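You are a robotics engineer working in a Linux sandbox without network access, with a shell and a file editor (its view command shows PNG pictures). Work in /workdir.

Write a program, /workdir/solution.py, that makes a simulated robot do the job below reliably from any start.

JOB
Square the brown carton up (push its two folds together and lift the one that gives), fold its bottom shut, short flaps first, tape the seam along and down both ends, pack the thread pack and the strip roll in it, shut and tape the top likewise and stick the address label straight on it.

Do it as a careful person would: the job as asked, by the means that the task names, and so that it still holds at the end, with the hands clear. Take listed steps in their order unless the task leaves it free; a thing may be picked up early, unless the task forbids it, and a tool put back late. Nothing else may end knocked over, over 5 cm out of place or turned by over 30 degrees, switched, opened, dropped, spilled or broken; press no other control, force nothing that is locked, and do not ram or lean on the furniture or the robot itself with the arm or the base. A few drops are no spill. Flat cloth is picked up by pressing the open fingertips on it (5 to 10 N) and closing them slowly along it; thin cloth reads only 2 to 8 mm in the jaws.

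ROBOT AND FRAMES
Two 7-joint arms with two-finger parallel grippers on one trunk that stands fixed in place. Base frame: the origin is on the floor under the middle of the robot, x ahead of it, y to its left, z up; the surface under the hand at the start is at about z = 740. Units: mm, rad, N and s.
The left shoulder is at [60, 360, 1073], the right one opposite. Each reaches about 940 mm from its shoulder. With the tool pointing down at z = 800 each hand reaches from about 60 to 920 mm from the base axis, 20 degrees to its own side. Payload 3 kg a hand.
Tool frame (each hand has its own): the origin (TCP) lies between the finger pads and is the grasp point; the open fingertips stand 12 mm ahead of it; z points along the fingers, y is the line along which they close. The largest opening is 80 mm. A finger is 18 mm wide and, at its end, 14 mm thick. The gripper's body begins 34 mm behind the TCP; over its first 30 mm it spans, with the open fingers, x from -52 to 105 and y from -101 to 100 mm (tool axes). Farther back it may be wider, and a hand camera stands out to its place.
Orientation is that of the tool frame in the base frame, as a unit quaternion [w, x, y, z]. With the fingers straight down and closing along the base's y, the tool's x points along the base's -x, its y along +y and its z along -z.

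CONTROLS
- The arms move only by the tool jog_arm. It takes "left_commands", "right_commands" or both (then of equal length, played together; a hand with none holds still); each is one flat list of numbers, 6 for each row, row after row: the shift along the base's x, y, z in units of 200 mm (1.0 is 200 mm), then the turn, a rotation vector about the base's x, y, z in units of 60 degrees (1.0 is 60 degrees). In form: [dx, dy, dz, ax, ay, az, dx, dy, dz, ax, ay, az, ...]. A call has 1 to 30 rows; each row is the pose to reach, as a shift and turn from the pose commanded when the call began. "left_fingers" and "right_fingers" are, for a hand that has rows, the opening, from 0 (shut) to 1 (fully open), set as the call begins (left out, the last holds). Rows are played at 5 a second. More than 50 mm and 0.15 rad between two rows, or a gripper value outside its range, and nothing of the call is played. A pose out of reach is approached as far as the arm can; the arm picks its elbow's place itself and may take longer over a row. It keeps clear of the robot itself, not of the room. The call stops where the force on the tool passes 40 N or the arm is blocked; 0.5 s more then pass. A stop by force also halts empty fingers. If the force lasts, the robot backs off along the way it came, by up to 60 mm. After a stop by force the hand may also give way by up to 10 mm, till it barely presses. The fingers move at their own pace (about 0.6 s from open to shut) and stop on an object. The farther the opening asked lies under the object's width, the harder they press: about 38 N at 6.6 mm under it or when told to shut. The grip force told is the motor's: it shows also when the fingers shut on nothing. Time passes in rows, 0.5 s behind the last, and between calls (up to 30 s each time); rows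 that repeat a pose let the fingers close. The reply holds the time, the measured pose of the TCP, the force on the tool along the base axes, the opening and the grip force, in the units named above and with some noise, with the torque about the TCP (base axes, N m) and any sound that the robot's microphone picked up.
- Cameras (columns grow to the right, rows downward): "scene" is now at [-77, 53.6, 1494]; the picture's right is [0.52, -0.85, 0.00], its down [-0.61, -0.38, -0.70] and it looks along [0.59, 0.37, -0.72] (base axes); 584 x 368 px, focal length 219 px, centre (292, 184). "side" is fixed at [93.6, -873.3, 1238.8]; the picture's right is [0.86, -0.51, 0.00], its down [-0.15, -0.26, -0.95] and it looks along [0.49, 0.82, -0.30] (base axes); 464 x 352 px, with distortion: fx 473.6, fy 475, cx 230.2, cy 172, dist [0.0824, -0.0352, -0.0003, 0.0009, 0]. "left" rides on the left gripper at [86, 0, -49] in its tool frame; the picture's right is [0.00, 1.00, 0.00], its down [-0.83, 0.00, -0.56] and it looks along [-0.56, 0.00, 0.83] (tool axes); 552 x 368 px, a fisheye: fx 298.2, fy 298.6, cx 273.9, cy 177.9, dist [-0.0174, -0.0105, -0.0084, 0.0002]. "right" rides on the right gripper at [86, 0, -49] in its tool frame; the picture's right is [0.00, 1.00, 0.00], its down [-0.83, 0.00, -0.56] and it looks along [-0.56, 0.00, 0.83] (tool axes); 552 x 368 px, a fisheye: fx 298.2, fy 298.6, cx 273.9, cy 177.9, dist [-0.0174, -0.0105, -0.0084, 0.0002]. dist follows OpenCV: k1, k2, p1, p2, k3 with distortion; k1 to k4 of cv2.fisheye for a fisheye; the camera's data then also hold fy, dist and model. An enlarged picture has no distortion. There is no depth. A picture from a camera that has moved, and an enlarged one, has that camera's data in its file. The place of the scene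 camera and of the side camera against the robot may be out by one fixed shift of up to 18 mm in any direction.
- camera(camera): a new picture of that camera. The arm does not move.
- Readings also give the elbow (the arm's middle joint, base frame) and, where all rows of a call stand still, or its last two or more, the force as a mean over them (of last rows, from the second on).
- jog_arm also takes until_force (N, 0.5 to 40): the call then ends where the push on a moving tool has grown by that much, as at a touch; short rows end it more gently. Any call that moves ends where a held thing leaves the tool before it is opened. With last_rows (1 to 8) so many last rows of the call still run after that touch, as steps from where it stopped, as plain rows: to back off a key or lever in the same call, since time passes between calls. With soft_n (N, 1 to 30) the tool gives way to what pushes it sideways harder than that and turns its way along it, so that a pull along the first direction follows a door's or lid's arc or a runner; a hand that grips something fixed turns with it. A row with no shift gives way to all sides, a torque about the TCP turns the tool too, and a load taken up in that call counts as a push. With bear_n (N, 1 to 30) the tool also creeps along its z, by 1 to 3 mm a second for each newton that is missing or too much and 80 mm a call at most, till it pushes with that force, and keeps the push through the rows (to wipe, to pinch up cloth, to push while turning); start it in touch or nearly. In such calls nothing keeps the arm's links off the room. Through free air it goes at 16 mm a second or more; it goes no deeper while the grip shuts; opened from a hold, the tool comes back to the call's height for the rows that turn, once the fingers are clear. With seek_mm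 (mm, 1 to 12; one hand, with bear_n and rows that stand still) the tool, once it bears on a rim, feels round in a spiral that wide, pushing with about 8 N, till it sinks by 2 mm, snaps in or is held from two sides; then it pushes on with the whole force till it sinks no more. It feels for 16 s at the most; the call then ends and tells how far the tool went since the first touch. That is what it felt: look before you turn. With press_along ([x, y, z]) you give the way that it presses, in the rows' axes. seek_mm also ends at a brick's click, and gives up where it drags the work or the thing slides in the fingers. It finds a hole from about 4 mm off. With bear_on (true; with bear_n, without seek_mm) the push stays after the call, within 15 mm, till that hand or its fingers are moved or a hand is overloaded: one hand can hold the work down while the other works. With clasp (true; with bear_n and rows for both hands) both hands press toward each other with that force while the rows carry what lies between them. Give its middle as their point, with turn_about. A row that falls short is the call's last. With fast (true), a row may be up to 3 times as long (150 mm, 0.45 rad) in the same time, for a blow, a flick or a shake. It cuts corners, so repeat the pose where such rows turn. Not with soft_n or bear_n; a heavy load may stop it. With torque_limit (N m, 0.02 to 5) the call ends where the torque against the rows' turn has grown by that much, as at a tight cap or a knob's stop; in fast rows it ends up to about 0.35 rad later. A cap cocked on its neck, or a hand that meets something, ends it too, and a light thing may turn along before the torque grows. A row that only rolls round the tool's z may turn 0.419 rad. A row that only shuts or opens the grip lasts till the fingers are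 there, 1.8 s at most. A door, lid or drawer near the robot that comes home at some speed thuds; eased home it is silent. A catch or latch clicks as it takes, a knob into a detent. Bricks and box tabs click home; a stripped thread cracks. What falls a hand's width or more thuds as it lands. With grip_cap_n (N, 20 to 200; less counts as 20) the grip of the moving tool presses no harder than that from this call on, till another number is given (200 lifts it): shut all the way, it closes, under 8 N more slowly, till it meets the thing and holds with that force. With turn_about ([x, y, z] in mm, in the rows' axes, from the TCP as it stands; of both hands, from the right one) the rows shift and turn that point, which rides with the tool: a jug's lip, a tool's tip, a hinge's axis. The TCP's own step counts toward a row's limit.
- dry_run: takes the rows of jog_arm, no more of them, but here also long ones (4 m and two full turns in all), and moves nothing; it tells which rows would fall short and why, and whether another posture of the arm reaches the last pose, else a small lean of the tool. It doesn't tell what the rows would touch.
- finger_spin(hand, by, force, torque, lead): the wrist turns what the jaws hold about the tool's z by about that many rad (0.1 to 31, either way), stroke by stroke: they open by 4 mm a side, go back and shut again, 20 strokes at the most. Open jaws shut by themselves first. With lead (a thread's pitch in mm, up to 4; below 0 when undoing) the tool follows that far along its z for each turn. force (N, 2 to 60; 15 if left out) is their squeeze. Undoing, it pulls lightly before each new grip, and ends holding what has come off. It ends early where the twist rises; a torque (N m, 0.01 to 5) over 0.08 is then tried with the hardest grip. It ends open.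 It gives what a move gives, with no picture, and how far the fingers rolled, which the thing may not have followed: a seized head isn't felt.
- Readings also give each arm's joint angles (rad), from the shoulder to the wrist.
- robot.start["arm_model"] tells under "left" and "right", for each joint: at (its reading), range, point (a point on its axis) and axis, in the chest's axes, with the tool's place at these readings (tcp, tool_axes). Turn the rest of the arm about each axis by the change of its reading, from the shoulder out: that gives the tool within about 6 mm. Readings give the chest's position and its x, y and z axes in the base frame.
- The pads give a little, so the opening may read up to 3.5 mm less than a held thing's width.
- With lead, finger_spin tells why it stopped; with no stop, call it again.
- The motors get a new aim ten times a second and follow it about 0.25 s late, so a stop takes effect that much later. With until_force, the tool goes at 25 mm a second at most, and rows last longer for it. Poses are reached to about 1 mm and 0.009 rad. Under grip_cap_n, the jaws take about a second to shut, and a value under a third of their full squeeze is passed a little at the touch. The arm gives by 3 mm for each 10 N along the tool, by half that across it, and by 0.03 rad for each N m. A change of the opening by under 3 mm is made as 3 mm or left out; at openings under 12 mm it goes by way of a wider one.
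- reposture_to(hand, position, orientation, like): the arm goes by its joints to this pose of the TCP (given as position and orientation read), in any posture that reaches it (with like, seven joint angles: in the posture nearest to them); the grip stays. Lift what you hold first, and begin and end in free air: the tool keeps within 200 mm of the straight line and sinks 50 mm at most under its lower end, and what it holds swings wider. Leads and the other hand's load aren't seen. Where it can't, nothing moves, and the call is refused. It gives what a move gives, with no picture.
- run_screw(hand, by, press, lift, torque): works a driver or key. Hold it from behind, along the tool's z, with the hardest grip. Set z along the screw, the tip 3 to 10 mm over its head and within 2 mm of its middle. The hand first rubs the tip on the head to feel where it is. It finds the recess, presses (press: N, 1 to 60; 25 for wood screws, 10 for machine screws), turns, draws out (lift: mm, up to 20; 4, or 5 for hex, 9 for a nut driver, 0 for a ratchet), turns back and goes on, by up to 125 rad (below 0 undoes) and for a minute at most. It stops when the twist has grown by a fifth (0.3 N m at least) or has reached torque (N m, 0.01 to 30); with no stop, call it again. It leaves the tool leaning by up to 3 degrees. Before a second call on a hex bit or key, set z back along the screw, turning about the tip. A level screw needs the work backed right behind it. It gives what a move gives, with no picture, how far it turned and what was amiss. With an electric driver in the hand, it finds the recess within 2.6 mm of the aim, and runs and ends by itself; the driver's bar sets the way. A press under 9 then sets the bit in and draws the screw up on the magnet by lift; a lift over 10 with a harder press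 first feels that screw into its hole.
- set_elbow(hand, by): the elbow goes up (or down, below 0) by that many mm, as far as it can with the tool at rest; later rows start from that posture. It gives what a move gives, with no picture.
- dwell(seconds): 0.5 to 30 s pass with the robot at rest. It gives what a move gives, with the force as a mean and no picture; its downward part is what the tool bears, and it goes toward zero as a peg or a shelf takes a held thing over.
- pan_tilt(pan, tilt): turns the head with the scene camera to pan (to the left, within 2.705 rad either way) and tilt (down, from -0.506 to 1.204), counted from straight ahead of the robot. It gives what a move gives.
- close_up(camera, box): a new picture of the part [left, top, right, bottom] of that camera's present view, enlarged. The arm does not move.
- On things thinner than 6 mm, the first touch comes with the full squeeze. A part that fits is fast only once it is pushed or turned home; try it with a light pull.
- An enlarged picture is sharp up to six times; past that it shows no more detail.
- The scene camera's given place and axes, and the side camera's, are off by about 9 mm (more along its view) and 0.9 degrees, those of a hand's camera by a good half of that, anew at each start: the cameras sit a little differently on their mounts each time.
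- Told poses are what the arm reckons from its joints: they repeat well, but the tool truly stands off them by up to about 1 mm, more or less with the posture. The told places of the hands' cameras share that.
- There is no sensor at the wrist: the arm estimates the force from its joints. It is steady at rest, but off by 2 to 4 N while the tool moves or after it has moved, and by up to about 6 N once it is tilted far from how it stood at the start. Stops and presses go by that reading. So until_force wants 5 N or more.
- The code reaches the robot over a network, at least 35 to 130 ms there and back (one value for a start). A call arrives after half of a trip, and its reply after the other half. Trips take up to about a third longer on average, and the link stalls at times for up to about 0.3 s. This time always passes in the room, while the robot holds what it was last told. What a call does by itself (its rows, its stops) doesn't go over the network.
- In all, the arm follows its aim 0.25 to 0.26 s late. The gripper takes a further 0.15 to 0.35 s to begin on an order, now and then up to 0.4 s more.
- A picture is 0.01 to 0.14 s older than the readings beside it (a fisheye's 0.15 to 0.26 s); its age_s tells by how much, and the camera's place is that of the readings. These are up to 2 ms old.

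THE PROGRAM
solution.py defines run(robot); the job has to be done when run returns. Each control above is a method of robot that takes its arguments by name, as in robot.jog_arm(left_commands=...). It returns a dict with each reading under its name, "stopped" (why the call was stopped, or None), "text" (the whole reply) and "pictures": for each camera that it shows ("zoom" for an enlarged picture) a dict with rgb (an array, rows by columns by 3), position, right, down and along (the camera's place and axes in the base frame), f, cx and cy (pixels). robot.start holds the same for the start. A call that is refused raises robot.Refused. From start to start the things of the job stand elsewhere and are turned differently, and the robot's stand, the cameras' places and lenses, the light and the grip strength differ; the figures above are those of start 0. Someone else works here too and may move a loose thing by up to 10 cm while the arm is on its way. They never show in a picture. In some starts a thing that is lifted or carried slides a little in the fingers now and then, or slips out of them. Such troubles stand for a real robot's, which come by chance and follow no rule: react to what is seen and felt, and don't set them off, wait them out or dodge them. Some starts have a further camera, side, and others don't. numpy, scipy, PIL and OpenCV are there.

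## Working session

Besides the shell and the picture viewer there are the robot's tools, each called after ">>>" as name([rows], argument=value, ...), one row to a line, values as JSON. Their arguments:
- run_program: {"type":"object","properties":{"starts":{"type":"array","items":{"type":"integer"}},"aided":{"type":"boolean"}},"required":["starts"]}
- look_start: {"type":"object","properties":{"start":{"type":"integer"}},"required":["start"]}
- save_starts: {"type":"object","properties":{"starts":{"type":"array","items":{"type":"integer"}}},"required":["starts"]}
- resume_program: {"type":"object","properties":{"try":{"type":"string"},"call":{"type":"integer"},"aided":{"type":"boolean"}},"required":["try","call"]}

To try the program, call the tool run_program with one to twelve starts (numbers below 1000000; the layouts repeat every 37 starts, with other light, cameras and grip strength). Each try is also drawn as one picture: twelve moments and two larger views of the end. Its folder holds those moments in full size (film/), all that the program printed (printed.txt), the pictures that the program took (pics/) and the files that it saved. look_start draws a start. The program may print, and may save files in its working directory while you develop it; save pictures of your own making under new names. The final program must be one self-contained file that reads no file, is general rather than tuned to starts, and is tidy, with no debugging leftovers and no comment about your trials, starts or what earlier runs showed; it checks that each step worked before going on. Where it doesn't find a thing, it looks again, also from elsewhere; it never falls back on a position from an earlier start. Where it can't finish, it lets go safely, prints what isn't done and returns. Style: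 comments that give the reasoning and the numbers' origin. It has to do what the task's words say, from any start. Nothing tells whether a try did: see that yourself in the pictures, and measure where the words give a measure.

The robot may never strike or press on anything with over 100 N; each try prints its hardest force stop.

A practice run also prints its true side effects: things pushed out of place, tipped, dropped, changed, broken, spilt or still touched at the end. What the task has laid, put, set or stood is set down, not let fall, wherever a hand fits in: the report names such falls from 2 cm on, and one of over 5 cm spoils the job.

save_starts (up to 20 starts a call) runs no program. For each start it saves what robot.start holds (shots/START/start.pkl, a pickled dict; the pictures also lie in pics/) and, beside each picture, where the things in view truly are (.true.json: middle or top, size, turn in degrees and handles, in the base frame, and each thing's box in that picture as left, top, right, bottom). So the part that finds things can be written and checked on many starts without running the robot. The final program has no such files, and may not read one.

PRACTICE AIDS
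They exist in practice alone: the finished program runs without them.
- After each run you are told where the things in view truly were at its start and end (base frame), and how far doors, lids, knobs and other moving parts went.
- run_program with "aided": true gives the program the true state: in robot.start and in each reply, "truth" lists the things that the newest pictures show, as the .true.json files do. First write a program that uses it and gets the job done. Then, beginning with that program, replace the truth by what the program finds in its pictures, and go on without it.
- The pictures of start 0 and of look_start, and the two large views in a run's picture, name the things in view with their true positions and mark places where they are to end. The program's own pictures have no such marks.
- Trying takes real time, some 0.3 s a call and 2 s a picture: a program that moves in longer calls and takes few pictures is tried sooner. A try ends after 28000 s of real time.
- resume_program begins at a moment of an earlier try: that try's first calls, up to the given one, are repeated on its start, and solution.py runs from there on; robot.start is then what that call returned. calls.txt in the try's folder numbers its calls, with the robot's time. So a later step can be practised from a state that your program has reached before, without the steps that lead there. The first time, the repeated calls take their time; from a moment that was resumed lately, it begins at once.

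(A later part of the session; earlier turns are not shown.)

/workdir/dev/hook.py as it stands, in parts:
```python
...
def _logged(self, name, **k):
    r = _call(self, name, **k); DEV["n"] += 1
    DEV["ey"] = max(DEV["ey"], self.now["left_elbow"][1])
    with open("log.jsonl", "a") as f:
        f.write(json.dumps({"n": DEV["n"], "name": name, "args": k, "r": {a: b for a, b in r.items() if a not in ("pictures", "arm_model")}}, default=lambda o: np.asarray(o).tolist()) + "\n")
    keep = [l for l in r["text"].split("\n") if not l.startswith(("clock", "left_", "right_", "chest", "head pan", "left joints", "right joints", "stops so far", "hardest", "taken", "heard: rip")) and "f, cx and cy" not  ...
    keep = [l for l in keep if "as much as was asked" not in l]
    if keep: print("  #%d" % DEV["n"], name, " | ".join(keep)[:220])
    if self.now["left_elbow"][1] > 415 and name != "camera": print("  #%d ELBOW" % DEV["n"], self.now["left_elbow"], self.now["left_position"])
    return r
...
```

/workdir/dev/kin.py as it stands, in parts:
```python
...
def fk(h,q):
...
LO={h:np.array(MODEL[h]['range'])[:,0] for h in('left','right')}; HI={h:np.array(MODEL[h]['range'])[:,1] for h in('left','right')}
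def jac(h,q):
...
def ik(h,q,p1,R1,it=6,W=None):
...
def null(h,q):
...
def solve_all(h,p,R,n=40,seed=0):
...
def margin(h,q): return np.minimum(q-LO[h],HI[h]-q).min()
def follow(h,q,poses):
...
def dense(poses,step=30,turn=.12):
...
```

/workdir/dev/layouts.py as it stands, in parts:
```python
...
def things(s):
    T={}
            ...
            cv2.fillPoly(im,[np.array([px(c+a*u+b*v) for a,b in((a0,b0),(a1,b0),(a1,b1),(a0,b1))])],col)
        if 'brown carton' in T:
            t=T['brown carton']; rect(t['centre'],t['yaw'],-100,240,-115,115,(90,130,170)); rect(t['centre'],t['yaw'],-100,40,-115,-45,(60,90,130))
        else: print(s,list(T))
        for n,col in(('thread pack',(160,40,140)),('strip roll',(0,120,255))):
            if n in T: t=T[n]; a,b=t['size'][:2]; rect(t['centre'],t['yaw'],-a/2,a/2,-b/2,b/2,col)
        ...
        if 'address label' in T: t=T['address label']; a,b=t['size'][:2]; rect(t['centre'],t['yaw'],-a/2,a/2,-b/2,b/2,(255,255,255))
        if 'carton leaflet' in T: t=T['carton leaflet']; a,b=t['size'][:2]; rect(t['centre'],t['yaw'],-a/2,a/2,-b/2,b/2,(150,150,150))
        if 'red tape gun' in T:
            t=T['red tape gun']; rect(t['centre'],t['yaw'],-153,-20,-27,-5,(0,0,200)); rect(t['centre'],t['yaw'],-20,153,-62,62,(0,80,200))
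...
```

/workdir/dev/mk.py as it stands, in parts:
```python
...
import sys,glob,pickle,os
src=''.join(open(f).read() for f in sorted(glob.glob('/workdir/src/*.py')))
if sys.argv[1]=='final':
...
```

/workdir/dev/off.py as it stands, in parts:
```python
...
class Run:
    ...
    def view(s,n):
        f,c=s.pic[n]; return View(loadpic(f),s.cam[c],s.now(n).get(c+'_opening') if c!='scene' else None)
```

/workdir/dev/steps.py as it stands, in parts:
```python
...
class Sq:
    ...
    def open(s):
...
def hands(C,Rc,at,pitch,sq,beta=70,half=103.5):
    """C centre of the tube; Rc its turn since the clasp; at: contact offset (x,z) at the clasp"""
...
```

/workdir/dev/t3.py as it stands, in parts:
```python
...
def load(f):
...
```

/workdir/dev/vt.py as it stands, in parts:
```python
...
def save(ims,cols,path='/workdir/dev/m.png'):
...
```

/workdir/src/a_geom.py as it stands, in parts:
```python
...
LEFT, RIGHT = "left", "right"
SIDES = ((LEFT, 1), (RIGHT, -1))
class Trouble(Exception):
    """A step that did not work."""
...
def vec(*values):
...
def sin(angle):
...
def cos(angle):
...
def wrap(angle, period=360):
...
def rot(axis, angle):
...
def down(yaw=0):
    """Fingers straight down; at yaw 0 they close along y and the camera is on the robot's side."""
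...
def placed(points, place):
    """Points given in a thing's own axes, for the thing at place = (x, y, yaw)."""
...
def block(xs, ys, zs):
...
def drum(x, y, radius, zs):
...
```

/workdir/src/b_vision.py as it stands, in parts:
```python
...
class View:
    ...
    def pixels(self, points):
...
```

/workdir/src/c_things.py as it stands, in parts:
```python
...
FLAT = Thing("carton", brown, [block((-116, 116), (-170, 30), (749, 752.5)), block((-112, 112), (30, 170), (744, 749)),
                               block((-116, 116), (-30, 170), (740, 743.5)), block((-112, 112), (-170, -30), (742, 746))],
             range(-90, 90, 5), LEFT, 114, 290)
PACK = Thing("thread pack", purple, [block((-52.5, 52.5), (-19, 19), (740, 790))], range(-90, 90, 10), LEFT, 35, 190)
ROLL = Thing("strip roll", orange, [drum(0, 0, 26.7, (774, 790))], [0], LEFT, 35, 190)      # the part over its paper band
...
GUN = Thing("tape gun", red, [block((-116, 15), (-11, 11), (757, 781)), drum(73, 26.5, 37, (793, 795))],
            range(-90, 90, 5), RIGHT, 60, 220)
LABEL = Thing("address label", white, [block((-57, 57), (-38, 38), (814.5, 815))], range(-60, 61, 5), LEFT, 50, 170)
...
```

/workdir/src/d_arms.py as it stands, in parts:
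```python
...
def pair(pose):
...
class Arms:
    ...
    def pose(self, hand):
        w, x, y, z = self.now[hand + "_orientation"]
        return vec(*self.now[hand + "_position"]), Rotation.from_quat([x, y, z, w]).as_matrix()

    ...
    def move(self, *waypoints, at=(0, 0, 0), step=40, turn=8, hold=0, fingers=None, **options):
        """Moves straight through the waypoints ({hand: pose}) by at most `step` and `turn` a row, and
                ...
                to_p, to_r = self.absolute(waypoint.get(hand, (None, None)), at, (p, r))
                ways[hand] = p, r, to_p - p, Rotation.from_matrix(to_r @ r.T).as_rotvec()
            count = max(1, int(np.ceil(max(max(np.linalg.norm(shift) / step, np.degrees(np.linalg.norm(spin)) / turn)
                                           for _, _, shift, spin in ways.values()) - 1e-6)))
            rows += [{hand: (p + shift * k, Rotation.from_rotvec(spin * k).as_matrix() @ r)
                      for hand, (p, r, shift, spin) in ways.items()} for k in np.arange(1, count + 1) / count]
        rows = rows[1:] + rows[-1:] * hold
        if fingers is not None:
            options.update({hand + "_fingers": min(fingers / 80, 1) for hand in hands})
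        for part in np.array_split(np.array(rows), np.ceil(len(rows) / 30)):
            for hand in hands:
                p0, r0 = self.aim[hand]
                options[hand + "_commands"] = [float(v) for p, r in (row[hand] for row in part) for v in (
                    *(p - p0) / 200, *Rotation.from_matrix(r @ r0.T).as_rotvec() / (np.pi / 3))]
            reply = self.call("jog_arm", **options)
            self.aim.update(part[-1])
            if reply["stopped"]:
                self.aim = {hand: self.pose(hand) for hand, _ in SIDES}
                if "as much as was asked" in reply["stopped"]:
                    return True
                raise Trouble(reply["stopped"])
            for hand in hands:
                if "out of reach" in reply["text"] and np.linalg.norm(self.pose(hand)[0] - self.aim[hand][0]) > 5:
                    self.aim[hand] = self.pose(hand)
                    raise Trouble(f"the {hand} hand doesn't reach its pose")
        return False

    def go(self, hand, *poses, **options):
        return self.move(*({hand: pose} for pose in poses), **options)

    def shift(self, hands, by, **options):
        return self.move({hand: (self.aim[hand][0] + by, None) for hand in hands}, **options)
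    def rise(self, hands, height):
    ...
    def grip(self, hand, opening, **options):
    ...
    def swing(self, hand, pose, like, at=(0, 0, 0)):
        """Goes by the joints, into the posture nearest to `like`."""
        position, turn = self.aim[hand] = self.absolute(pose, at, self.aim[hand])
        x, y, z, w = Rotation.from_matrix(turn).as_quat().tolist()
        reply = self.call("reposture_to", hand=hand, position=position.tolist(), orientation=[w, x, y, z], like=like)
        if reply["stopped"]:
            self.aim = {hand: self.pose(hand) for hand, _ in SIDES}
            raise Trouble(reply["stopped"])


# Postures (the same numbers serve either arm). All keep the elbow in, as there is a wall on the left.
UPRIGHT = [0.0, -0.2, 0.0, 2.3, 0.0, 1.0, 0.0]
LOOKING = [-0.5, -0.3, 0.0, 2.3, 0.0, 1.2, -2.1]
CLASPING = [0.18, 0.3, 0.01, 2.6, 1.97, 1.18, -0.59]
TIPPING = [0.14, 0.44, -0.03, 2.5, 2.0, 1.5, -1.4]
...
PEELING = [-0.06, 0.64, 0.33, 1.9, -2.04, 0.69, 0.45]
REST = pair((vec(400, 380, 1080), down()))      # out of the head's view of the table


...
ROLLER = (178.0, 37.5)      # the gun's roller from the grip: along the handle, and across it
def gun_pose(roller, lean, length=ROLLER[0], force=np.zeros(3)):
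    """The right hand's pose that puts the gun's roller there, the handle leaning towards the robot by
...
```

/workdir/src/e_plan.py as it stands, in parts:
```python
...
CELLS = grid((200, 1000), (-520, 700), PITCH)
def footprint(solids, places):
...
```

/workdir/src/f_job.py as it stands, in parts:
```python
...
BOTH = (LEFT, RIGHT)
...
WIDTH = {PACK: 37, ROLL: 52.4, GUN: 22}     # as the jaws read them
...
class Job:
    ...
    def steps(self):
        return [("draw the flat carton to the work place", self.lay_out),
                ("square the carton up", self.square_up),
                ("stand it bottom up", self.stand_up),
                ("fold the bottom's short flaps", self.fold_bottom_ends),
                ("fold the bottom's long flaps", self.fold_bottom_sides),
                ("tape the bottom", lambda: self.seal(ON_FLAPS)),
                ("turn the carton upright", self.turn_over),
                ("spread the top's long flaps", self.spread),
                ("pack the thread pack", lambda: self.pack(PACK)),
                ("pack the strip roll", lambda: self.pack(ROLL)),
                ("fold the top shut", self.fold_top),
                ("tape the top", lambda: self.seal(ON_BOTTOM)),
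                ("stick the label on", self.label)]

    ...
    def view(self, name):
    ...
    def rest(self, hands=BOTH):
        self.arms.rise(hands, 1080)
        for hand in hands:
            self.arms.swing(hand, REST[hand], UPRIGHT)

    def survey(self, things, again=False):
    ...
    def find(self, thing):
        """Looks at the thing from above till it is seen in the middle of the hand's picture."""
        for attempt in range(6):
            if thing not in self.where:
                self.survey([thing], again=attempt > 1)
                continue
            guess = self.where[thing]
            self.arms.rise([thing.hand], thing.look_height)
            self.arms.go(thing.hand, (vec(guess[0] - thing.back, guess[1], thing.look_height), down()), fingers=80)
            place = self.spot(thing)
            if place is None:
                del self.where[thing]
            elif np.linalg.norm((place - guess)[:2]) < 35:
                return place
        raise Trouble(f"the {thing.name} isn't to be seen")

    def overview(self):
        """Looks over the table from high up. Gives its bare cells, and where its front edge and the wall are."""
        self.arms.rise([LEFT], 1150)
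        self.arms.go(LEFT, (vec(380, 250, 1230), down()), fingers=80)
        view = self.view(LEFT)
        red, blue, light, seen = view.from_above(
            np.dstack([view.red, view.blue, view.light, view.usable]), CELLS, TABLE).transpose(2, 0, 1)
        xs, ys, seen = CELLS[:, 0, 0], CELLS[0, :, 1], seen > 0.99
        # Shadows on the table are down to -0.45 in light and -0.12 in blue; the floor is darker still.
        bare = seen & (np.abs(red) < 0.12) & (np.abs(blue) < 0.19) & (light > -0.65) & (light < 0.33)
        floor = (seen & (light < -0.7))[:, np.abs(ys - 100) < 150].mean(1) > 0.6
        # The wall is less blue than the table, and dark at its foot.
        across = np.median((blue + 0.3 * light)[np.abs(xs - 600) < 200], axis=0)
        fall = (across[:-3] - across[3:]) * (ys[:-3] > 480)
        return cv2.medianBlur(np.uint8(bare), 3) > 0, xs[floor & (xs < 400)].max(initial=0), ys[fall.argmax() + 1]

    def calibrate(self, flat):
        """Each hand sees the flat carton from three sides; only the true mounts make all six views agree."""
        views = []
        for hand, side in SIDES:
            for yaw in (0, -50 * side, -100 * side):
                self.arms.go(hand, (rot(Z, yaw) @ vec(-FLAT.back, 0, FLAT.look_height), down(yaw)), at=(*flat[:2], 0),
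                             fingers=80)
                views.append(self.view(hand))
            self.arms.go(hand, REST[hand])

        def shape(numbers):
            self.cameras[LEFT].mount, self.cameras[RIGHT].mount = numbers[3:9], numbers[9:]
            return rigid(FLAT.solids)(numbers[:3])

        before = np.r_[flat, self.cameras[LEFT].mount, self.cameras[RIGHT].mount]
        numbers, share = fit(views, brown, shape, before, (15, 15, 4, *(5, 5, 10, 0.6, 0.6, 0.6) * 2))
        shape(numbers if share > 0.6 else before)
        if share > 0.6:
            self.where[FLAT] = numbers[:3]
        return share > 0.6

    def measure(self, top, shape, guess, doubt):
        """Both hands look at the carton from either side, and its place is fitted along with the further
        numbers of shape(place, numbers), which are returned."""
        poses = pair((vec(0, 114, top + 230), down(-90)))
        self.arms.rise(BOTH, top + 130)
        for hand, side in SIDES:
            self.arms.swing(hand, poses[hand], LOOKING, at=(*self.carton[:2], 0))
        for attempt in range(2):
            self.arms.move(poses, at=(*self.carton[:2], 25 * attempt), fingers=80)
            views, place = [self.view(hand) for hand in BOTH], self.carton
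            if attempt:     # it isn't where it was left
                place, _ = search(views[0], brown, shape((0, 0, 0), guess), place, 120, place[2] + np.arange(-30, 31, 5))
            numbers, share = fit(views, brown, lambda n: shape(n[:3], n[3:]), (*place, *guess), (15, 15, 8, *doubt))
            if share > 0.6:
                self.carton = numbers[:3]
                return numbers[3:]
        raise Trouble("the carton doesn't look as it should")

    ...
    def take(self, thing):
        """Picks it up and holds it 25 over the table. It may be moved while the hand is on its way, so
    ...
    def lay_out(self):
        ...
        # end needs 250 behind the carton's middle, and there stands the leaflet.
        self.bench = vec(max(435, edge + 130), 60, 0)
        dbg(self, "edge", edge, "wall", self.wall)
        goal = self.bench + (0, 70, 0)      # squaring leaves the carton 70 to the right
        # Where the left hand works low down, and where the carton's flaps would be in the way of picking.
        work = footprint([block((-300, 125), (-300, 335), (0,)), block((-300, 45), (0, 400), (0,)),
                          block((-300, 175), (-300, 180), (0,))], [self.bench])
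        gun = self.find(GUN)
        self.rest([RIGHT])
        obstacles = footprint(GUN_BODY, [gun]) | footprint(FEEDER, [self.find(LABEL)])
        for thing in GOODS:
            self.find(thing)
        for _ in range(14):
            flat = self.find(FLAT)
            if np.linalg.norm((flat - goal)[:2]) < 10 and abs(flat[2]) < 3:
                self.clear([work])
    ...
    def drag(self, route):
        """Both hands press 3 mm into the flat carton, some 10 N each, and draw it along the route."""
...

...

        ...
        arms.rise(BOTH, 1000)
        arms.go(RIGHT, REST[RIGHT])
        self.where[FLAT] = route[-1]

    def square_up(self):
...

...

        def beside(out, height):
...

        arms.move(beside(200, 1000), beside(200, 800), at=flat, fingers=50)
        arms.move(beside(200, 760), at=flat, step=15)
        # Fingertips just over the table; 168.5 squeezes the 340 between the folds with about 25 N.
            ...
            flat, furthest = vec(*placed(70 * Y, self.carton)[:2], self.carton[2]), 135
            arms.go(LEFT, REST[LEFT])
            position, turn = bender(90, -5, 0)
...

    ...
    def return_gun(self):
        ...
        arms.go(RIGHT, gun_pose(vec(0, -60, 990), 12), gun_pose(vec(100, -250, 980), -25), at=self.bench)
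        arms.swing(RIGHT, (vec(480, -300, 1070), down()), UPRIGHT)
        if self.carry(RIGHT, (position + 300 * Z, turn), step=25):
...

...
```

```bash
cd /workdir; cat > dev/t5.py <<'E'
import sys,json,glob; sys.path.insert(0,'/workdir/dev')
import kin, numpy as np
from scipy.spatial.transform import Rotation as Rot
np.set_printoptions(precision=2,suppress=True,linewidth=200)
def cases(run):
    L=[json.loads(l) for l in open(glob.glob(f'/workdir/runs/{run}*')[0]+'/log.jsonl')]; now={}
    for l in L:
        for h in('left','right'):
            if l['name']=='jog_arm' and h+'_commands' in l['args'] and now and not l['r']['stopped']:
                q0=np.array(now[h+'_joint angles']); p,R,_,_=kin.fk(h,q0); rows=np.reshape(l['args'][h+'_commands'],(-1,6))
                if np.abs(rows).max()>.3: yield l['n'],h,q0,[(p+r[:3]*200,Rot.from_rotvec(r[3:]*np.pi/3).as_matrix()@R) for r in rows],np.array(l['r'][h+'_joint angles'])
        if 'clock' in l['r']: now=l['r']
if __name__=='__main__':
  for n,h,q0,P,q1 in cases('060'):
    qs,err=kin.follow(h,q0,P); N=kin.null(h,q1); N*=np.sign(N[2])
    e=kin.fk(h,q1)[2][3]; e2=kin.fk(h,qs[-1])[2][3]
    if abs(e[1]-e2[1])>8: print(n,h,len(P),'q1',q1,'null dev %.2f'%((q1-qs[-1])@N),'N',N,'ey real %.0f sim %.0f'%(e[1],e2[1]))
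E
python3 dev/t5.py; grep -h "joints allow" runs/060_start15/log.jsonl | head -1 | grep -o "left joints allow[^\"]*" | cut -c1-400
```

```text
108 left 6 q1 [-0.38 -0.47  0.76  2.62  0.39  0.91 -1.5 ] null dev -0.13 N [-0.58 -0.23  0.57 -0.03  0.41  0.13 -0.32] ey real 275 sim 261
left joints allow a turn about the tool's z of: [4.712, -2.793]\nright joints allow a turn about the tool's z of: [1.571, -4.014]\nchest position: [0.6, 0.2, 1073.1]\nchest axes: [[1.0, 0.0001, -0.0004], [-0.0001, 1.0, -0.0001], [0.0004, 0.0001, 1.0]]\nhead pan, tilt: [0.0, 0.852]
left joints allow a turn about the tool's z of
```

```bash
cd /workdir; cat > dev/sim.py <<'E'
# kinematic dry run of src/*.py: sim.py [-v] starts...
import sys,glob,json,collections; sys.path.insert(0,'/workdir/dev')
import kin
from layouts import things
def dbg(*a): pass
exec(''.join(open(f).read() for f in sorted(glob.glob('/workdir/src/*.py'))))
np.set_printoptions(precision=2,suppress=True,linewidth=200)
def near(h,pose,q0):
    q0=np.array(q0,float); q=q0.copy()
    for k in range(50):
        p,R,J,_=kin.jac(h,q); e=np.r_[(pose[0]-p)/1000,Rotation.from_matrix(pose[1]@R.T).as_rotvec()]
        Ji=J.T@np.linalg.inv(J@J.T+1e-4*np.eye(6)); dq=Ji@e; dq*=min(1,.4/max(np.abs(dq).max(),1e-9)); q=np.clip(q+dq,kin.LO[h],kin.HI[h])
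        if np.abs(e).max()<1e-4: break
    return q
HAND=np.vstack([block((-31,0,31),(-101,-50,0,50,101),(-34,-100)),block((60,105),(-20,20),(-34,-75)),drum(0,0,45,(-130,-200))[::3]])
def inside(P,c,yaw,lo,hi):
    q=(P-vec(c[0],c[1],0))@rot(Z,yaw); return np.linalg.norm(np.maximum(0,np.maximum(lo-q,q-hi)),axis=1).min()
class Fake:
    class Refused(Exception): pass
    def __init__(s,n):
        import pickle
        st=pickle.load(open(f'/workdir/shots/{n}/start.pkl','rb')); s.T=things(n); s.q={h:np.array(st[h+'_joint angles']) for h in BOTH}
        s.aim={h:kin.fk(h,s.q[h])[:2] for h in BOTH}; s.open={h:80 for h in BOTH}; s.rec=[]; s.job=None; s.start=s.read(); s.n=0
        s.wall=max(526,max(s.T[k]['centre'][1] for k in('thread pack','strip roll'))+135)
    def read(s):
        r={'stopped':None,'text':'heard: rip snap'}
        for h,sg in SIDES:
            p,R,pts,_=kin.fk(h,s.q[h]); x,y,z,w=Rotation.from_matrix(R).as_quat()
            r.update({h+'_position':p,h+'_orientation':[w,x,y,z],h+'_opening':s.open[h],h+'_force':[0,10*sg,0],h+'_torque':[0,0,0],h+'_elbow':pts[3],h+'_joint angles':s.q[h].tolist()})
        return r
    def note(s,hands):
        f=sys._getframe(); st=[]
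        while f:
            if isinstance(f.f_locals.get('self'),Job) and f.f_code.co_name[0]!='<': st.append((f.f_code.co_name,f.f_lineno))
            f=f.f_back
        d={'tag':'/'.join(n for n,_ in st[::-1][:3]),'n':s.n}; K={h:kin.fk(h,s.q[h]) for h in BOTH}; C={}
        for h in BOTH:
            p,R,pts,_=K[h]; o=s.open[h]/2
            C[h]=np.vstack([HAND,block((-9,9),(-o-14,-o,o,o+14),(12,-15))])@R.T+p
        for h in hands:
            p,R,pts,_=K[h]; q=s.q[h]; m=np.minimum(q-kin.LO[h],kin.HI[h]-q)
            d[h[0]+'marg']=(m.min(),m.argmin()+1); d[h[0]+'err']=(-max(np.linalg.norm(p-s.aim[h][0]),100*np.linalg.norm(Rotation.from_matrix(R@s.aim[h][1].T).as_rotvec())),0)
            if h==LEFT: d['wall']=min((s.wall-115-pts[2:4,1].max(),'elbow'),(s.wall-70-pts[4:,1].max(),'wrist'),(s.wall-C[h][:,1].max(),'hand'))
            gaps=[(999,'')]; W=s.job.where; name=st[0][0]
            for t,lo,hi in((PACK,(-53,-19,740),(53,19,790)),(ROLL,(-25,-25,740),(25,25,790)),(LABEL,(-57,-60,740),(86,60,815)),(GUN,(-116,-52,740),(192,83,798))):
                if t in W and not any(v is t for v in s.job.held.values()) and getattr(s,'target',None) is not t and not (t is LABEL and 'label' in d['tag']):
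                    gaps.append((inside(C[h],W[t],W[t][2],vec(*lo),vec(*hi)),t.name))
            t=s.T.get('carton leaflet')
            if t:
                a,b=t['size'][:2]; P=np.vstack([C[h],pts[4:]+vec(50,0,-30)]); q=(P-vec(*t['centre'][:2],0))@rot(Z,t['yaw']+90); hgt=t['size'][2]
                gaps.append((np.max([-(q[:,0]+b/2-(q[:,2]-740)*.42)*.92,np.abs(q[:,1])-a/2,q[:,2]-740-hgt,q[:,0]-b/2],axis=0).min(),'leaflet'))
            d[h[0]+'gap']=min(gaps)
        A=[np.vstack([C[h]]) for h in BOTH]; d['hands']=(np.linalg.norm(A[0][:,None]-A[1][None],axis=2).min(),'')
        d['q']={h:s.q[h].copy() for h in hands}; d['e']=K[LEFT][2][3]; s.rec.append(d)
    def jog_arm(s,**k):
        s.n+=1; hands=[h for h in BOTH if h+'_commands' in k]; a0=dict(s.aim); rows={h:np.reshape(k[h+'_commands'],(-1,6)) for h in hands}
        for h in hands:
            if h+'_fingers' in k:
                s.open[h]=k[h+'_fingers']*80
                if s.open[h]==0: s.open[h]=WIDTH[s.target] if getattr(s,'target',None) and s.target.hand==h else 3 if 'fold_bottom_sides' in s.rec[-1]['tag'] else .6
        for i in range(len(rows[hands[0]])):
            for h in hands:
                r=rows[h][i]; s.aim[h]=(a0[h][0]+r[:3]*200,Rotation.from_rotvec(r[3:]*np.pi/3).as_matrix()@a0[h][1]); s.q[h]=kin.ik(h,s.q[h],*s.aim[h],it=10)
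            if i%2==0 or i==len(rows[hands[0]])-1: s.note(hands)
        return s.read()
    def reposture_to(s,hand,position,orientation,like):
        s.n+=1; w,x,y,z=orientation; a=(vec(*position),Rotation.from_quat([x,y,z,w]).as_matrix()); q0=s.q[hand]; q1=near(hand,a,like)
        for k in np.linspace(0,1,9)[1:]:
            s.q[hand]=q0+(q1-q0)*k; s.aim[hand]=kin.fk(hand,s.q[hand])[:2] if k<1 else a; s.note([hand]); s.rec[-1]['tag']+='~'
        return s.read()
    def dwell(s,**k): return s.read()
    pan_tilt=dwell
def simulate(n,steps=range(13),edge=0):
    global fit
    F=Fake(n); job=Job(F); F.job=job; T=F.T
    fit=lambda v,c,shape,guess,*a,**k:(np.array(guess,float),1.)
    job.view=lambda name:None
    def survey(things,again=False):
        job.rest()
        for t in things:
            u=T[{'carton':'brown carton','tape gun':'red tape gun'}.get(t.name,t.name)]; c=vec(*u['centre'][:2]); y=u['yaw']; a=vec(cos(y),sin(y))
            job.where[t]=vec(*c+70*a,wrap(y+135)-45) if t is FLAT else vec(*vec(*u['handles'][0][:2])+56*a,y) if t is GUN else vec(*c,wrap(y+90)) if t is LABEL else vec(*c,wrap(y,180))
    job.survey=survey; job.spot=lambda thing,**k:job.where[thing].copy()
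    def overview():
        job.arms.rise([LEFT],1150); job.arms.go(LEFT,(vec(380,250,1230),down()),fingers=80); t=T['carton leaflet']; a,b=t['size'][:2]
        bad=footprint(FLAT.solids,[job.where[FLAT]])|footprint([block((-a/2,a/2),(-b/2,b/2),(0,))],[(*t['centre'][:2],t['yaw'])])|(CELLS[...,0]<330)|(CELLS[...,1]>F.wall)
        return ~bad,edge,F.wall
    job.overview=overview; take=job.take
    def take2(thing): F.target=thing; return take(thing)
    job.take=take2; rest=job.rest
    def rest2(*a): rest(*a); F.target=F.target if job.held else None
    job.rest=rest2; drag=job.drag
    def drag2(r): F.target=None; drag(r)
    job.drag=drag2; F.target=None
    for k in('check_gun','check_label','label_on','carton_between'):
        if hasattr(job,k): setattr(job,k,lambda *a,**k:True)
    for i,(what,step) in enumerate(job.steps()):
        if i>max(steps): break
        m=len(F.rec)
        try: step()
        except Trouble as e: print(n,'TROUBLE',what,e); break
        finally:
            for d in F.rec[m:]: d['tag']='%d %s'%(i,d['tag'])
    return F
LIM={'wall':15,'lmarg':.06,'rmarg':.06,'lerr':-1.5,'rerr':-1.5,'lgap':12,'rgap':12,'hands':12}
def report(n,F,lim=LIM):
    W=collections.OrderedDict()
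    for d in F.rec:
        for k,v in lim.items():
            if k in d and d[k][0]<v and d[k][0]<W.get((d['tag'],k),(1e9,))[0]: W[d['tag'],k]=(*d[k],d['n'],d['q'])
    return [(n,t,k,v) for (t,k),v in W.items()]
def one(a):
    n,last=a; F=simulate(n,range(last+1)); return report(n,F)
if __name__=='__main__':
    import multiprocessing as mp
    last=int(sys.argv[1]); S=[int(a) for a in sys.argv[2:]] or range(37); G=collections.OrderedDict()
    for R in mp.Pool().map(one,[(n,last) for n in S]):
        for n,t,k,v in R: G.setdefault((t,k),[]).append((v[0],n,v))
    for (t,k),L in G.items():
        L.sort(key=lambda x:x[0]); v=L[0][2]; h='right' if k[0]=='r' else 'left'
        print(t,k,'%.2f'%v[0],v[1],'#%d'%v[2],'starts',[x[1] for x in L][:6],len(L),v[3].get(h,''))
E
python3 - <<'E'
import sys; sys.path.insert(0,'/workdir/dev')
from layouts import things
print([ (s,[k for k in('brown carton','thread pack','strip roll','red tape gun','address label','carton leaflet') if k not in things(s)]) for s in range(37) if any(k not in things(s) for k in('brown carton','thread pack','strip roll','red tape gun','address label','carton leaflet'))]); print(things(15)['carton leaflet'])
E
nproc; time OMP_NUM_THREADS=1 python3 dev/sim.py 12 15
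```

```text
[(0, ['red tape gun', 'carton leaflet']), (3, ['red tape gun', 'carton leaflet']), (4, ['brown carton', 'carton leaflet']), (5, ['red tape gun', 'carton leaflet']), (6, ['carton leaflet']), (7, ['brown carton', 'carton leaflet']), (8, ['red tape gun', 'carton leaflet']), (9, ['brown carton']), (11, ['red tape gun', 'carton leaflet']), (12, ['brown carton', 'red tape gun', 'carton leaflet']), (13, ['brown carton', 'carton leaflet']), (14, ['red tape gun', 'carton leaflet']), (15, ['red tape gun']), (16, ['brown carton']), (17, ['brown carton', 'carton leaflet']), (18, ['red tape gun', 'carton leaflet']), (19, ['red tape gun', 'carton leaflet']), (20, ['brown carton', 'carton leaflet']), (21, ['red tape gun', 'carton leaflet']), (22, ['carton leaflet']), (23, ['red tape gun', 'carton leaflet']), (24, ['red tape gun', 'carton leaflet']), (25, ['brown carton', 'red tape gun']), (26, ['brown carton', 'red tape gun', 'carton leaflet']), (27, ['red tape gun']), (28, ['red tape gun', 'carton leaflet']), (29, ['red tape gun', 'carton leaflet']), (30, ['carton leaflet']), (31, ['brown carton', 'red tape gun', 'carton leaflet']), (33, ['red tape gun']), (34, ['red tape gun', 'carton leaflet']), (35, ['red tape gun', 'carton leaflet'])]
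{'name': 'carton leaflet', 'centre': [782.0, -50.0, 873.0], 'size': [420.0, 193.0, 265.0], 'yaw': -92.0, 'tilt': 0, 'foot_top_z': [740.0, 1005.0], 'box': [-33, 212, 216, 431]}
2multiprocessing.pool.RemoteTraceback: 
"""
Traceback (most recent call last):
  File "/workdir/dev/sim.py", line 113, in one
    n,last=a; F=simulate(n,range(last+1)); return report(n,F)
                ~~~~~~~~^^^^^^^^^^^^^^^^^
  File "/workdir/dev/sim.py", line 100, in simulate
    try: step()
         ~~~~^^
  File "<string>", line 811, in lay_out
  File "/workdir/dev/sim.py", line 81, in survey
    u=T[{'carton':'brown carton','tape gun':'red tape gun'}.get(t.name,t.name)]; c=vec(*u['centre'][:2]); y=u['yaw']; a=vec(cos(y),sin(y))
      ~^^^^^^^^^^^^^^^^^^^^^^^^^^^^^^^^^^^^^^^^^^^^^^^^^^^^^^^^^^^^^^^^^^^^^^^^
KeyError: 'red tape gun'
"""

The above exception was the direct cause of the following exception:

Traceback (most recent call last):
  File "/workdir/dev/sim.py", line 117, in <module>
    for R in mp.Pool().map(one,[(n,last) for n in S]):
             ~~~~~~~~~~~~~^^^^^^^^^^^^^^^^^^^^^^^^^^^
KeyError: 'red tape gun'

real	0m0.502s
user	0m0.399s
sys	0m0.077s
```

```bash
cd /workdir; cat >> dev/layouts.py <<'E'
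def things2(s):
    import pickle,os
    T=things(s); f=f'/workdir/runs/056_start{s}/data.pkl'
    if os.path.exists(f): T={**pickle.load(open(f,'rb'))[1],**T}
    for f in glob.glob(f'/workdir/runs/0[6-9]*_start{s}/log.jsonl'):
        for l in list(open(f))[:50]:
            for t in json.loads(l)['r'].get('truth',[]): T.setdefault(t['name'],t)
    T.setdefault('brown carton',{'centre':[640,60,742],'yaw':-90})
    T.setdefault('red tape gun',{'handles':[[560,-350,769]],'yaw':0,'centre':[650,-340,769]})
    T.setdefault('carton leaflet',{'centre':[max(800,T['brown carton']['centre'][0]+250),-20,873],'size':[420,193,265],'yaw':-90})
    return T
E
sed -i 's/^from layouts import things$/from layouts import things2 as things/' dev/sim.py; time OMP_NUM_THREADS=1 python3 dev/sim.py 12 15
```

```text
15 TROUBLE tape the bottom the roller doesn't find the carton's end
0 lay_out/clear/set_down wall -18.39 elbow #46 starts [15] 1 [-0.38  0.62  0.33  2.04 -0.39  0.54  0.49]
0 lay_out/clear/carry wall -6.19 elbow #44 starts [15] 1 [-0.45  0.42  0.43  2.07 -0.27  0.7   0.41]
0 lay_out/clear/set_down lgap 5.00 address label #46 starts [15] 1 [-0.38  0.62  0.33  2.04 -0.39  0.54  0.49]
0 lay_out/clear/find wall -6.60 elbow #49 starts [15] 1 [-0.46  0.42  0.43  2.07 -0.27  0.7   0.41]
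0 lay_out/drag wall -4.91 elbow #56 starts [15] 1 [-0.5   0.38  0.7   2.63 -0.85  0.32 -0.59]
1 square_up wall -183.76 elbow #82 starts [15] 1 [-1.84  0.84  1.84  2.75 -0.58  0.72 -1.02]
1 square_up/measure wall -192.49 elbow #86 starts [15] 1 [-1.91  0.93  2.    2.7  -0.52  0.88 -0.99]
1 square_up/measure~ wall -161.82 elbow #87 starts [15] 1 [-1.69  0.75  1.83  2.66 -0.42  0.92 -1.03]
4 fold_bottom_sides~ wall 11.39 wrist #123 starts [15] 1 [-0.05 -0.3  -0.2   2.62  1.11  1.46  0.8 ]
5 seal/tape rgap -25.70 leaflet #144 starts [15] 1 [ 0.63  0.8  -0.37  1.57  2.01  1.48  1.44]
5 seal/tape/roll rgap -23.22 leaflet #145 starts [15] 1 [ 0.64  0.8  -0.37  1.58  2.01  1.48  1.44]
real	0m2.272s
user	0m2.138s
sys	0m0.097s
```

```bash
cd /workdir; python3 - <<'E'
p='src/d_arms.py'; s=open(p).read()
s=s.replace('''            raise Trouble(reply["stopped"])


# Postures''','''            raise Trouble(reply["stopped"])

    def hover(self, hand, position, yaw=0):
        """Swings to there with the fingers down and the elbow right over the line from the shoulder to the
        hand. Straight moves that turn the hand would carry the elbow outward, and the wall is near."""
        side = dict(SIDES)[hand]
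        inward = np.arctan2(360 - side * position[1], position[0] - 60)
        self.swing(hand, (position, down(yaw)), [inward, 0, 0, 2.2, 0, 1, inward + side * np.radians(yaw)])


# Postures''')
s=s.replace("UPRIGHT = [0.0, -0.2, 0.0, 2.3, 0.0, 1.0, 0.0]\nLOOKING = [-0.5, -0.3, 0.0, 2.3, 0.0, 1.2, -2.1]\n","PUSHING = [0.5, 0.0, -0.5, 2.6, 0.0, 0.9, -1.5]\n")
s=s.replace("REST = pair((vec(400, 380, 1080), down()))      # out of the head's view of the table\n","")
s=s.replace("""[w, x, y, z], like=like)""","""[w, x, y, z],
                          like=[float(angle) for angle in like])""")
open(p,'w').write(s)
p='src/f_job.py'; s=open(p).read()
s=s.replace('''        self.arms.rise(hands, 1080)
        for hand in hands:
            self.arms.swing(hand, REST[hand], UPRIGHT)
''','''        """Out of the other hand's way, and of the head's view of the table."""
        self.arms.rise(hands, 1040)
        for hand in hands:
            self.arms.hover(hand, vec(400, 360 * dict(SIDES)[hand], 1080))
''')
s=s.replace('''            self.arms.go(thing.hand, (vec(guess[0] - thing.back, guess[1], thing.look_height), down()), fingers=80)
''','''            self.arms.hover(thing.hand, vec(guess[0] - thing.back, guess[1], thing.look_height))
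            self.arms.grip(thing.hand, 80)
''')
s=s.replace('''        self.arms.rise([LEFT], 1150)
        self.arms.go(LEFT, (vec(380, 250, 1230), down()), fingers=80)
''','''        self.arms.rise([LEFT], 1040)
        self.arms.hover(LEFT, vec(380, 250, 1230))
''')
s=s.replace('''            for yaw in (0, -50 * side, -100 * side):
                self.arms.go(hand, (rot(Z, yaw) @ vec(-FLAT.back, 0, FLAT.look_height), down(yaw)), at=(*flat[:2], 0),
                             fingers=80)
                views.append(self.view(hand))
            self.arms.go(hand, REST[hand])
''','''            self.arms.grip(hand, 80)
            for yaw in (0, -50 * side, -100 * side):
                self.arms.hover(hand, placed(vec(-FLAT.back, 0, FLAT.look_height), (*flat[:2], yaw)), yaw)
                views.append(self.view(hand))
            self.rest([hand])
''')
s=s.replace('''            self.arms.swing(hand, poses[hand], LOOKING, at=(*self.carton[:2], 0))
''','''            self.arms.hover(hand, placed(poses[hand][0], (*self.carton[:2], 0)), -90 * side)
''')
s=s.replace("arms.go(RIGHT, REST[RIGHT])","self.rest([RIGHT])").replace("arms.go(LEFT, REST[LEFT])","self.rest([LEFT])")
s=s.replace("arms.swing(RIGHT, (vec(480, -300, 1070), down()), UPRIGHT)","arms.hover(RIGHT, vec(480, -300, 1070))")
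s=s.replace('''        arms.move(beside(200, 1000), beside(200, 800), at=flat, fingers=50)
''','''        arms.swing(LEFT, beside(200, 1000)[LEFT], PUSHING, at=flat)
        arms.hover(RIGHT, placed(vec(0, -200, 1000), flat), 90)
        arms.move(beside(200, 800), at=flat, fingers=50)
''')
open(p,'w').write(s)
p='dev/sim.py'; s=open(p).read()
s=s.replace("np.set_printoptions(precision=2,","_gp=gun_pose\ndef gun_pose(r,l,length=ROLLER[0],force=None): return _gp(r,l,length)\nnp.set_printoptions(precision=2,")
s=s.replace("d['e']=K","d['aim']={h:s.aim[h] for h in hands}; d['e']=K")
s=s.replace("job.arms.rise([LEFT],1150); job.arms.go(LEFT,(vec(380,250,1230),down()),fingers=80)","job.arms.rise([LEFT],1040); job.arms.hover(LEFT,vec(380,250,1230))")
open(p,'w').write(s)
E
cat > dev/opt.py <<'E'
# opt.py start hand first_call last_call : best start posture for the jogs in that range
import sys; sys.path.insert(0,'/workdir/dev')
from sim import *
def best(F,h,a,b,top=4):
    P=[d['aim'][h] for d in F.rec if h in d['aim'] and (a<d['n']<=b)]; P=[[d['aim'][h] for d in F.rec if d['n']==a and h in d['aim']][-1]]+P
    P=kin.dense(P); res=[]
    for q in kin.solve_all(h,*P[0],n=80):
        qs,err=kin.follow(h,q,P); pts=np.array([kin.fk(h,x)[2] for x in qs])
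        if err<2: res.append((min(min(kin.margin(h,x) for x in qs)*200,400-pts[:,2:4,1].max() if h==LEFT else 99),min(kin.margin(h,x) for x in qs),pts[:,2:4,1].max(),pts[:,2:4,1].min(),pts[:,4:,1].max(),np.abs(np.diff(qs,axis=0)).max(),qs[0],qs[-1]))
    for r in sorted(res,key=lambda r:-r[0])[:top]: print('marg %.2f ey %.0f..%.0f wy %.0f jump %.2f'%r[1:6],*r[6:])
if __name__=='__main__':
    F=simulate(int(sys.argv[1]),range(int(sys.argv[2])+1))
    if len(sys.argv)==3:
        last=None
        for d in F.rec:
            if d['tag'].startswith(sys.argv[2]+' ') and (d['tag'],list(d['q']))!=last: print(d['n'],d['tag'],list(d['q'])); last=(d['tag'],list(d['q']))
    else: best(F,sys.argv[3],int(sys.argv[4]),int(sys.argv[5]))
E
export OMP_NUM_THREADS=1; python3 dev/sim.py 12 15; python3 dev/opt.py 15 1
```

```text
0 lay_out/find~ wall -66.96 elbow #72 starts [15] 1 [ 0.72 -0.6   0.    2.72  0.    1.02  0.72]
0 lay_out~ wall -14.12 elbow #16 starts [15] 1 [ 0.33 -0.69  0.    2.3   0.    1.53  0.33]
0 lay_out/clear~ wall -16.02 elbow #30 starts [15] 1 [ 0.39 -0.6   0.    2.27  0.    1.47  0.39]
0 lay_out/clear/take~ wall -5.55 elbow #47 starts [15] 1 [ 0.32 -0.61  0.    2.31  0.    1.44  0.32]
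0 lay_out/clear/set_down lgap 5.00 address label #55 starts [15] 1 [ 0.02  0.59 -0.05  2.05  0.06  0.5   0.19]
0 lay_out/drag wall 9.31 elbow #68 starts [15] 1 [ 0.4  -0.34 -0.03  2.64 -0.01  0.85 -1.19]
0 lay_out/find wall -66.96 elbow #73 starts [15] 1 [ 0.72 -0.6   0.    2.72  0.    1.02  0.72]
0 lay_out/calibrate wall -66.96 elbow #74 starts [15] 1 [ 0.72 -0.6   0.    2.72  0.    1.02  0.72]
0 lay_out/calibrate~ wall -66.96 elbow #75 starts [15] 1 [ 0.72 -0.6   0.    2.72  0.    1.02  0.72]
1 square_up~ wall -19.65 elbow #84 starts [15] 1 [ 0.51 -0.47 -0.44  2.7  -0.26  0.88 -1.29]
1 square_up wall -8.09 elbow #86 starts [15] 1 [ 0.53 -0.38 -0.48  2.75 -0.25  0.75 -1.3 ]
1 square_up/measure~ wall -7.12 elbow #104 starts [15] 1 [ 0.46 -0.43  0.    2.39  0.    1.18 -1.11]
1 square_up/measure wall -7.12 elbow #106 starts [15] 1 [ 0.46 -0.43  0.    2.39  0.    1.18 -1.11]
2 stand_up/tip~ wall 3.55 elbow #107 starts [15] 1 [ 0.4  -0.4  -0.02  2.43  0.18  1.22 -0.99]
2 stand_up/measure_flaps/measure~ wall -9.56 elbow #117 starts [15] 1 [ 0.46 -0.45  0.    2.19  0.    1.4  -1.11]
2 stand_up/measure_flaps/measure wall -9.56 elbow #119 starts [15] 1 [ 0.46 -0.45  0.    2.19  0.    1.4  -1.11]
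3 fold_bottom_ends wall -7.33 elbow #120 starts [15] 1 [ 0.43 -0.45  0.01  2.21  0.01  1.38 -1.  ]
3 fold_bottom_ends/measure_flaps/measure~ wall -9.56 elbow #126 starts [15] 1 [ 0.46 -0.45  0.    2.19  0.    1.4  -1.11]
3 fold_bottom_ends/measure_flaps/measure wall -9.56 elbow #128 starts [15] 1 [ 0.46 -0.45  0.    2.19  0.    1.4  -1.11]
4 fold_bottom_sides/rest~ wall -5.54 elbow #129 starts [15] 1 [ 0.4  -0.47  0.    2.25  0.    1.37 -0.97]
4 fold_bottom_sides/measure_flaps/measure~ wall -9.56 elbow #137 starts [15] 1 [ 0.46 -0.45  0.    2.19  0.    1.4  -1.11]
4 fold_bottom_sides/measure_flaps/measure wall -9.56 elbow #139 starts [15] 1 [ 0.46 -0.45  0.    2.19  0.    1.4  -1.11]
4 fold_bottom_sides~ wall 0.36 elbow #140 starts [15] 1 [ 0.4  -0.43 -0.03  2.24  0.14  1.41 -0.87]
4 fold_bottom_sides/leave_flaps/measure_flaps~ wall -9.56 elbow #147 starts [15] 1 [ 0.46 -0.45  0.    2.19  0.    1.4  -1.11]
4 fold_bottom_sides/leave_flaps/measure_flaps wall -9.56 elbow #149 starts [15] 1 [ 0.46 -0.45  0.    2.19  0.    1.4  -1.11]
5 seal/hold_shut wall -8.16 elbow #151 starts [15] 1 [ 0.45 -0.45  0.03  2.23  0.02  1.36 -0.97]
5 seal/tape rgap -25.70 leaflet #162 starts [15] 1 [ 0.63  0.8  -0.37  1.57  2.01  1.48  1.44]
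5 seal/tape/roll rgap -22.99 leaflet #163 starts [15] 1 [ 0.64  0.8  -0.37  1.59  2.01  1.48  1.43]
5 seal/measure_flaps/measure~ wall -9.56 elbow #202 starts [15] 1 [ 0.46 -0.45  0.    2.19  0.    1.4  -1.11]
5 seal/measure_flaps/measure wall -9.56 elbow #204 starts [15] 1 [ 0.46 -0.45  0.    2.19  0.    1.4  -1.11]
6 turn_over/tip~ wall 0.39 elbow #205 starts [15] 1 [ 0.41 -0.42 -0.02  2.26  0.2   1.41 -1.09]
6 turn_over/measure_flaps/measure~ wall -8.22 elbow #223 starts [15] 1 [ 0.46 -0.44  0.    2.35  0.    1.22 -1.11]
6 turn_over/measure_flaps/measure wall -8.22 elbow #225 starts [15] 1 [ 0.46 -0.44  0.    2.35  0.    1.22 -1.11]
7 spread~ wall -2.43 elbow #226 starts [15] 1 [ 0.41 -0.43 -0.01  2.39  0.11  1.2  -0.84]
7 spread/measure_flaps/measure~ wall -8.22 elbow #233 starts [15] 1 [ 0.46 -0.44  0.    2.35  0.    1.22 -1.11]
7 spread/measure_flaps/measure wall -8.22 elbow #235 starts [15] 1 [ 0.46 -0.44  0.    2.35  0.    1.22 -1.11]
8 pack/rest~ wall -4.52 elbow #236 starts [15] 1 [ 0.4  -0.46  0.    2.39  0.    1.21 -0.97]
8 pack/take lgap 0.00 strip roll #241 starts [15] 1 [-0.06  0.47  0.02  2.28 -0.03  0.39 -1.59]
8 pack/take/carry lgap 2.54 strip roll #243 starts [15] 1 [-0.06  0.45  0.02  2.28 -0.03  0.41 -1.59]
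8 pack/measure_flaps/measure~ wall -8.22 elbow #251 starts [15] 1 [ 0.46 -0.44  0.    2.35  0.    1.22 -1.11]
8 pack/measure_flaps/measure wall -8.22 elbow #253 starts [15] 1 [ 0.46 -0.44  0.    2.35  0.    1.22 -1.11]
9 pack/rest~ wall -4.52 elbow #254 starts [15] 1 [ 0.4  -0.46  0.    2.39  0.    1.21 -0.97]
9 pack/take lgap 7.00 address label #259 starts [15] 1 [-0.05  0.58  0.02  2.06 -0.02  0.5  -0.28]
9 pack/measure_flaps/measure~ wall -8.22 elbow #269 starts [15] 1 [ 0.46 -0.44  0.    2.35  0.    1.22 -1.11]
9 pack/measure_flaps/measure wall -8.22 elbow #271 starts [15] 1 [ 0.46 -0.44  0.    2.35  0.    1.22 -1.11]
10 fold_top wall -2.93 elbow #283 starts [15] 1 [ 0.39 -0.47 -0.17  2.64 -0.1   0.97 -1.28]
10 fold_top/fold~ wall 8.68 elbow #285 starts [15] 1 [ 0.33 -0.42 -0.18  2.64  0.06  1.02 -1.05]
10 fold_top/leave_flaps/measure_flaps~ wall -8.22 elbow #292 starts [15] 1 [ 0.46 -0.44  0.    2.35  0.    1.22 -1.11]
10 fold_top/leave_flaps/measure_flaps wall -8.22 elbow #294 starts [15] 1 [ 0.46 -0.44  0.    2.35  0.    1.22 -1.11]
11 seal/hold_shut wall -5.93 elbow #296 starts [15] 1 [ 0.45 -0.43  0.03  2.39  0.02  1.18 -0.97]
11 seal/tape rgap -52.06 leaflet #307 starts [15] 1 [ 0.61  0.94 -0.34  1.51  2.05  1.5   1.37]
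11 seal/tape/roll rgap -49.36 leaflet #308 starts [15] 1 [ 0.61  0.93 -0.34  1.52  2.05  1.5   1.36]
11 seal/measure_flaps/measure~ wall -8.22 elbow #347 starts [15] 1 [ 0.46 -0.44  0.    2.35  0.    1.22 -1.11]
11 seal/measure_flaps/measure wall -8.22 elbow #349 starts [15] 1 [ 0.46 -0.44  0.    2.35  0.    1.22 -1.11]
12 label/rest~ wall -4.52 elbow #350 starts [15] 1 [ 0.4  -0.46  0.    2.39  0.    1.21 -0.97]
12 label lmarg 0.00 4 #365 starts [15] 1 [ 0.12 -0.78  0.32  3.04 -1.33  0.46  0.17]
12 label lerr -23.93 0 #365 starts [15] 1 [ 0.12 -0.78  0.32  3.04 -1.33  0.46  0.17]
12 label/measure_flaps/measure wall -8.22 elbow #398 starts [15] 1 [ 0.46 -0.44  0.    2.35  0.    1.22 -1.11]
12 label/measure_flaps/measure lmarg 0.00 4 #395 starts [15] 1 [ 0.16 -0.82  0.27  3.04 -1.26  0.49  0.08]
12 label/measure_flaps/measure lerr -25.86 0 #395 starts [15] 1 [ 0.16 -0.82  0.27  3.04 -1.26  0.49  0.08]
12 label/measure_flaps/measure~ wall -12.48 elbow #396 starts [15] 1 [ 0.37 -0.59  0.09  2.61 -0.45  0.96 -0.69]
84 1 square_up~ ['left']
85 1 square_up~ ['right']
86 1 square_up ['left', 'right']
89 1 square_up ['right']
90 1 square_up ['left', 'right']
92 1 square_up ['right']
94 1 square_up ['left', 'right']
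97 1 square_up ['left']
100 1 square_up ['right']
103 1 square_up/measure ['left', 'right']
104 1 square_up/measure~ ['left']
105 1 square_up/measure~ ['right']
106 1 square_up/measure ['left', 'right']
```

```bash
cd /workdir; cat > dev/t4.py <<'E'
exec(open('/workdir/dev/off.py').read())
R=Run('060'); ims=[]
print({n:c for n,(f,c) in R.pic.items() if n<41})
for n in (8,36,40):
    v=R.view(n); im=v.data['rgb'].copy()
    for d,col in((96,(255,0,0)),(115,(0,255,0)),(134,(0,80,255))):
        P=placed(np.array([(-96.5+d*k,y,740+265*k) for k in np.linspace(0,1,20) for y in(-210,210)]+[(-96.5+d,y,1005) for y in np.linspace(-210,210,30)]),(782,-50,-2))
        for u,w in v.pixels(P): cv2.circle(im,(int(round(u)),int(round(w))),1,col,-1)
    ims.append(im)
save(ims,3)
sys.path.insert(0,'/workdir/dev'); from layouts import *
o=[]
for s in range(37):
    T=things2(s); t=T['carton leaflet']
    if 'tilt' in t: o.append((int(t['centre'][0]-96),s,int(t['centre'][1]),t['yaw']))
print(sorted(o))
E
python3 dev/t4.py
```

```text
{6: 'scene', 8: 'left', 10: 'right', 13: 'left', 16: 'left', 19: 'left', 22: 'left', 26: 'right', 29: 'right', 32: 'right', 37: 'left', 40: 'right'}Traceback (most recent call last):
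  File "/workdir/dev/t4.py", line 5, in <module>
    v=R.view(n); im=v.data['rgb'].copy()
  File "<string>", line 21, in view
KeyError: 36
```

View /workdir/dev/m.png

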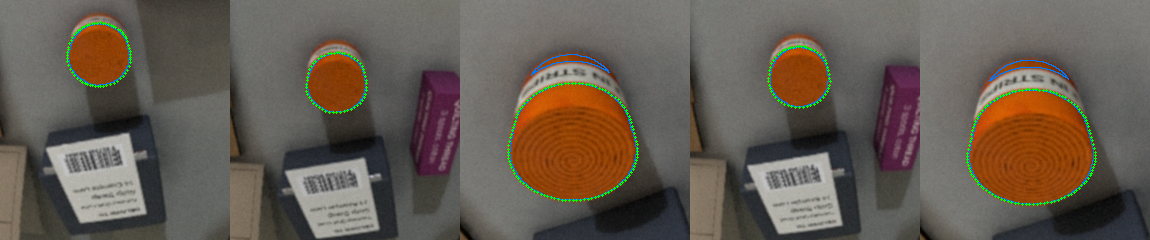

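```bash
cd /workdir; sed -i 's/(8,36,40)/(8,37,10)/' dev/t4.py; python3 dev/t4.py
```

```text
{6: 'scene', 8: 'left', 10: 'right', 13: 'left', 16: 'left', 19: 'left', 22: 'left', 26: 'right', 29: 'right', 32: 'right', 37: 'left', 40: 'right'}
[(686, 15, -50, -92.0), (714, 25, -59, -92.0), (769, 33, 7, -100.0), (770, 36, 16, -86.0), (775, 27, -55, -88.0), (798, 2, -76, -90.0), (828, 10, -36, -90.0), (846, 9, -11, -91.0), (862, 16, -10, -92.0), (888, 1, -55, -90.0), (938, 32, -5, -90.0)]
```

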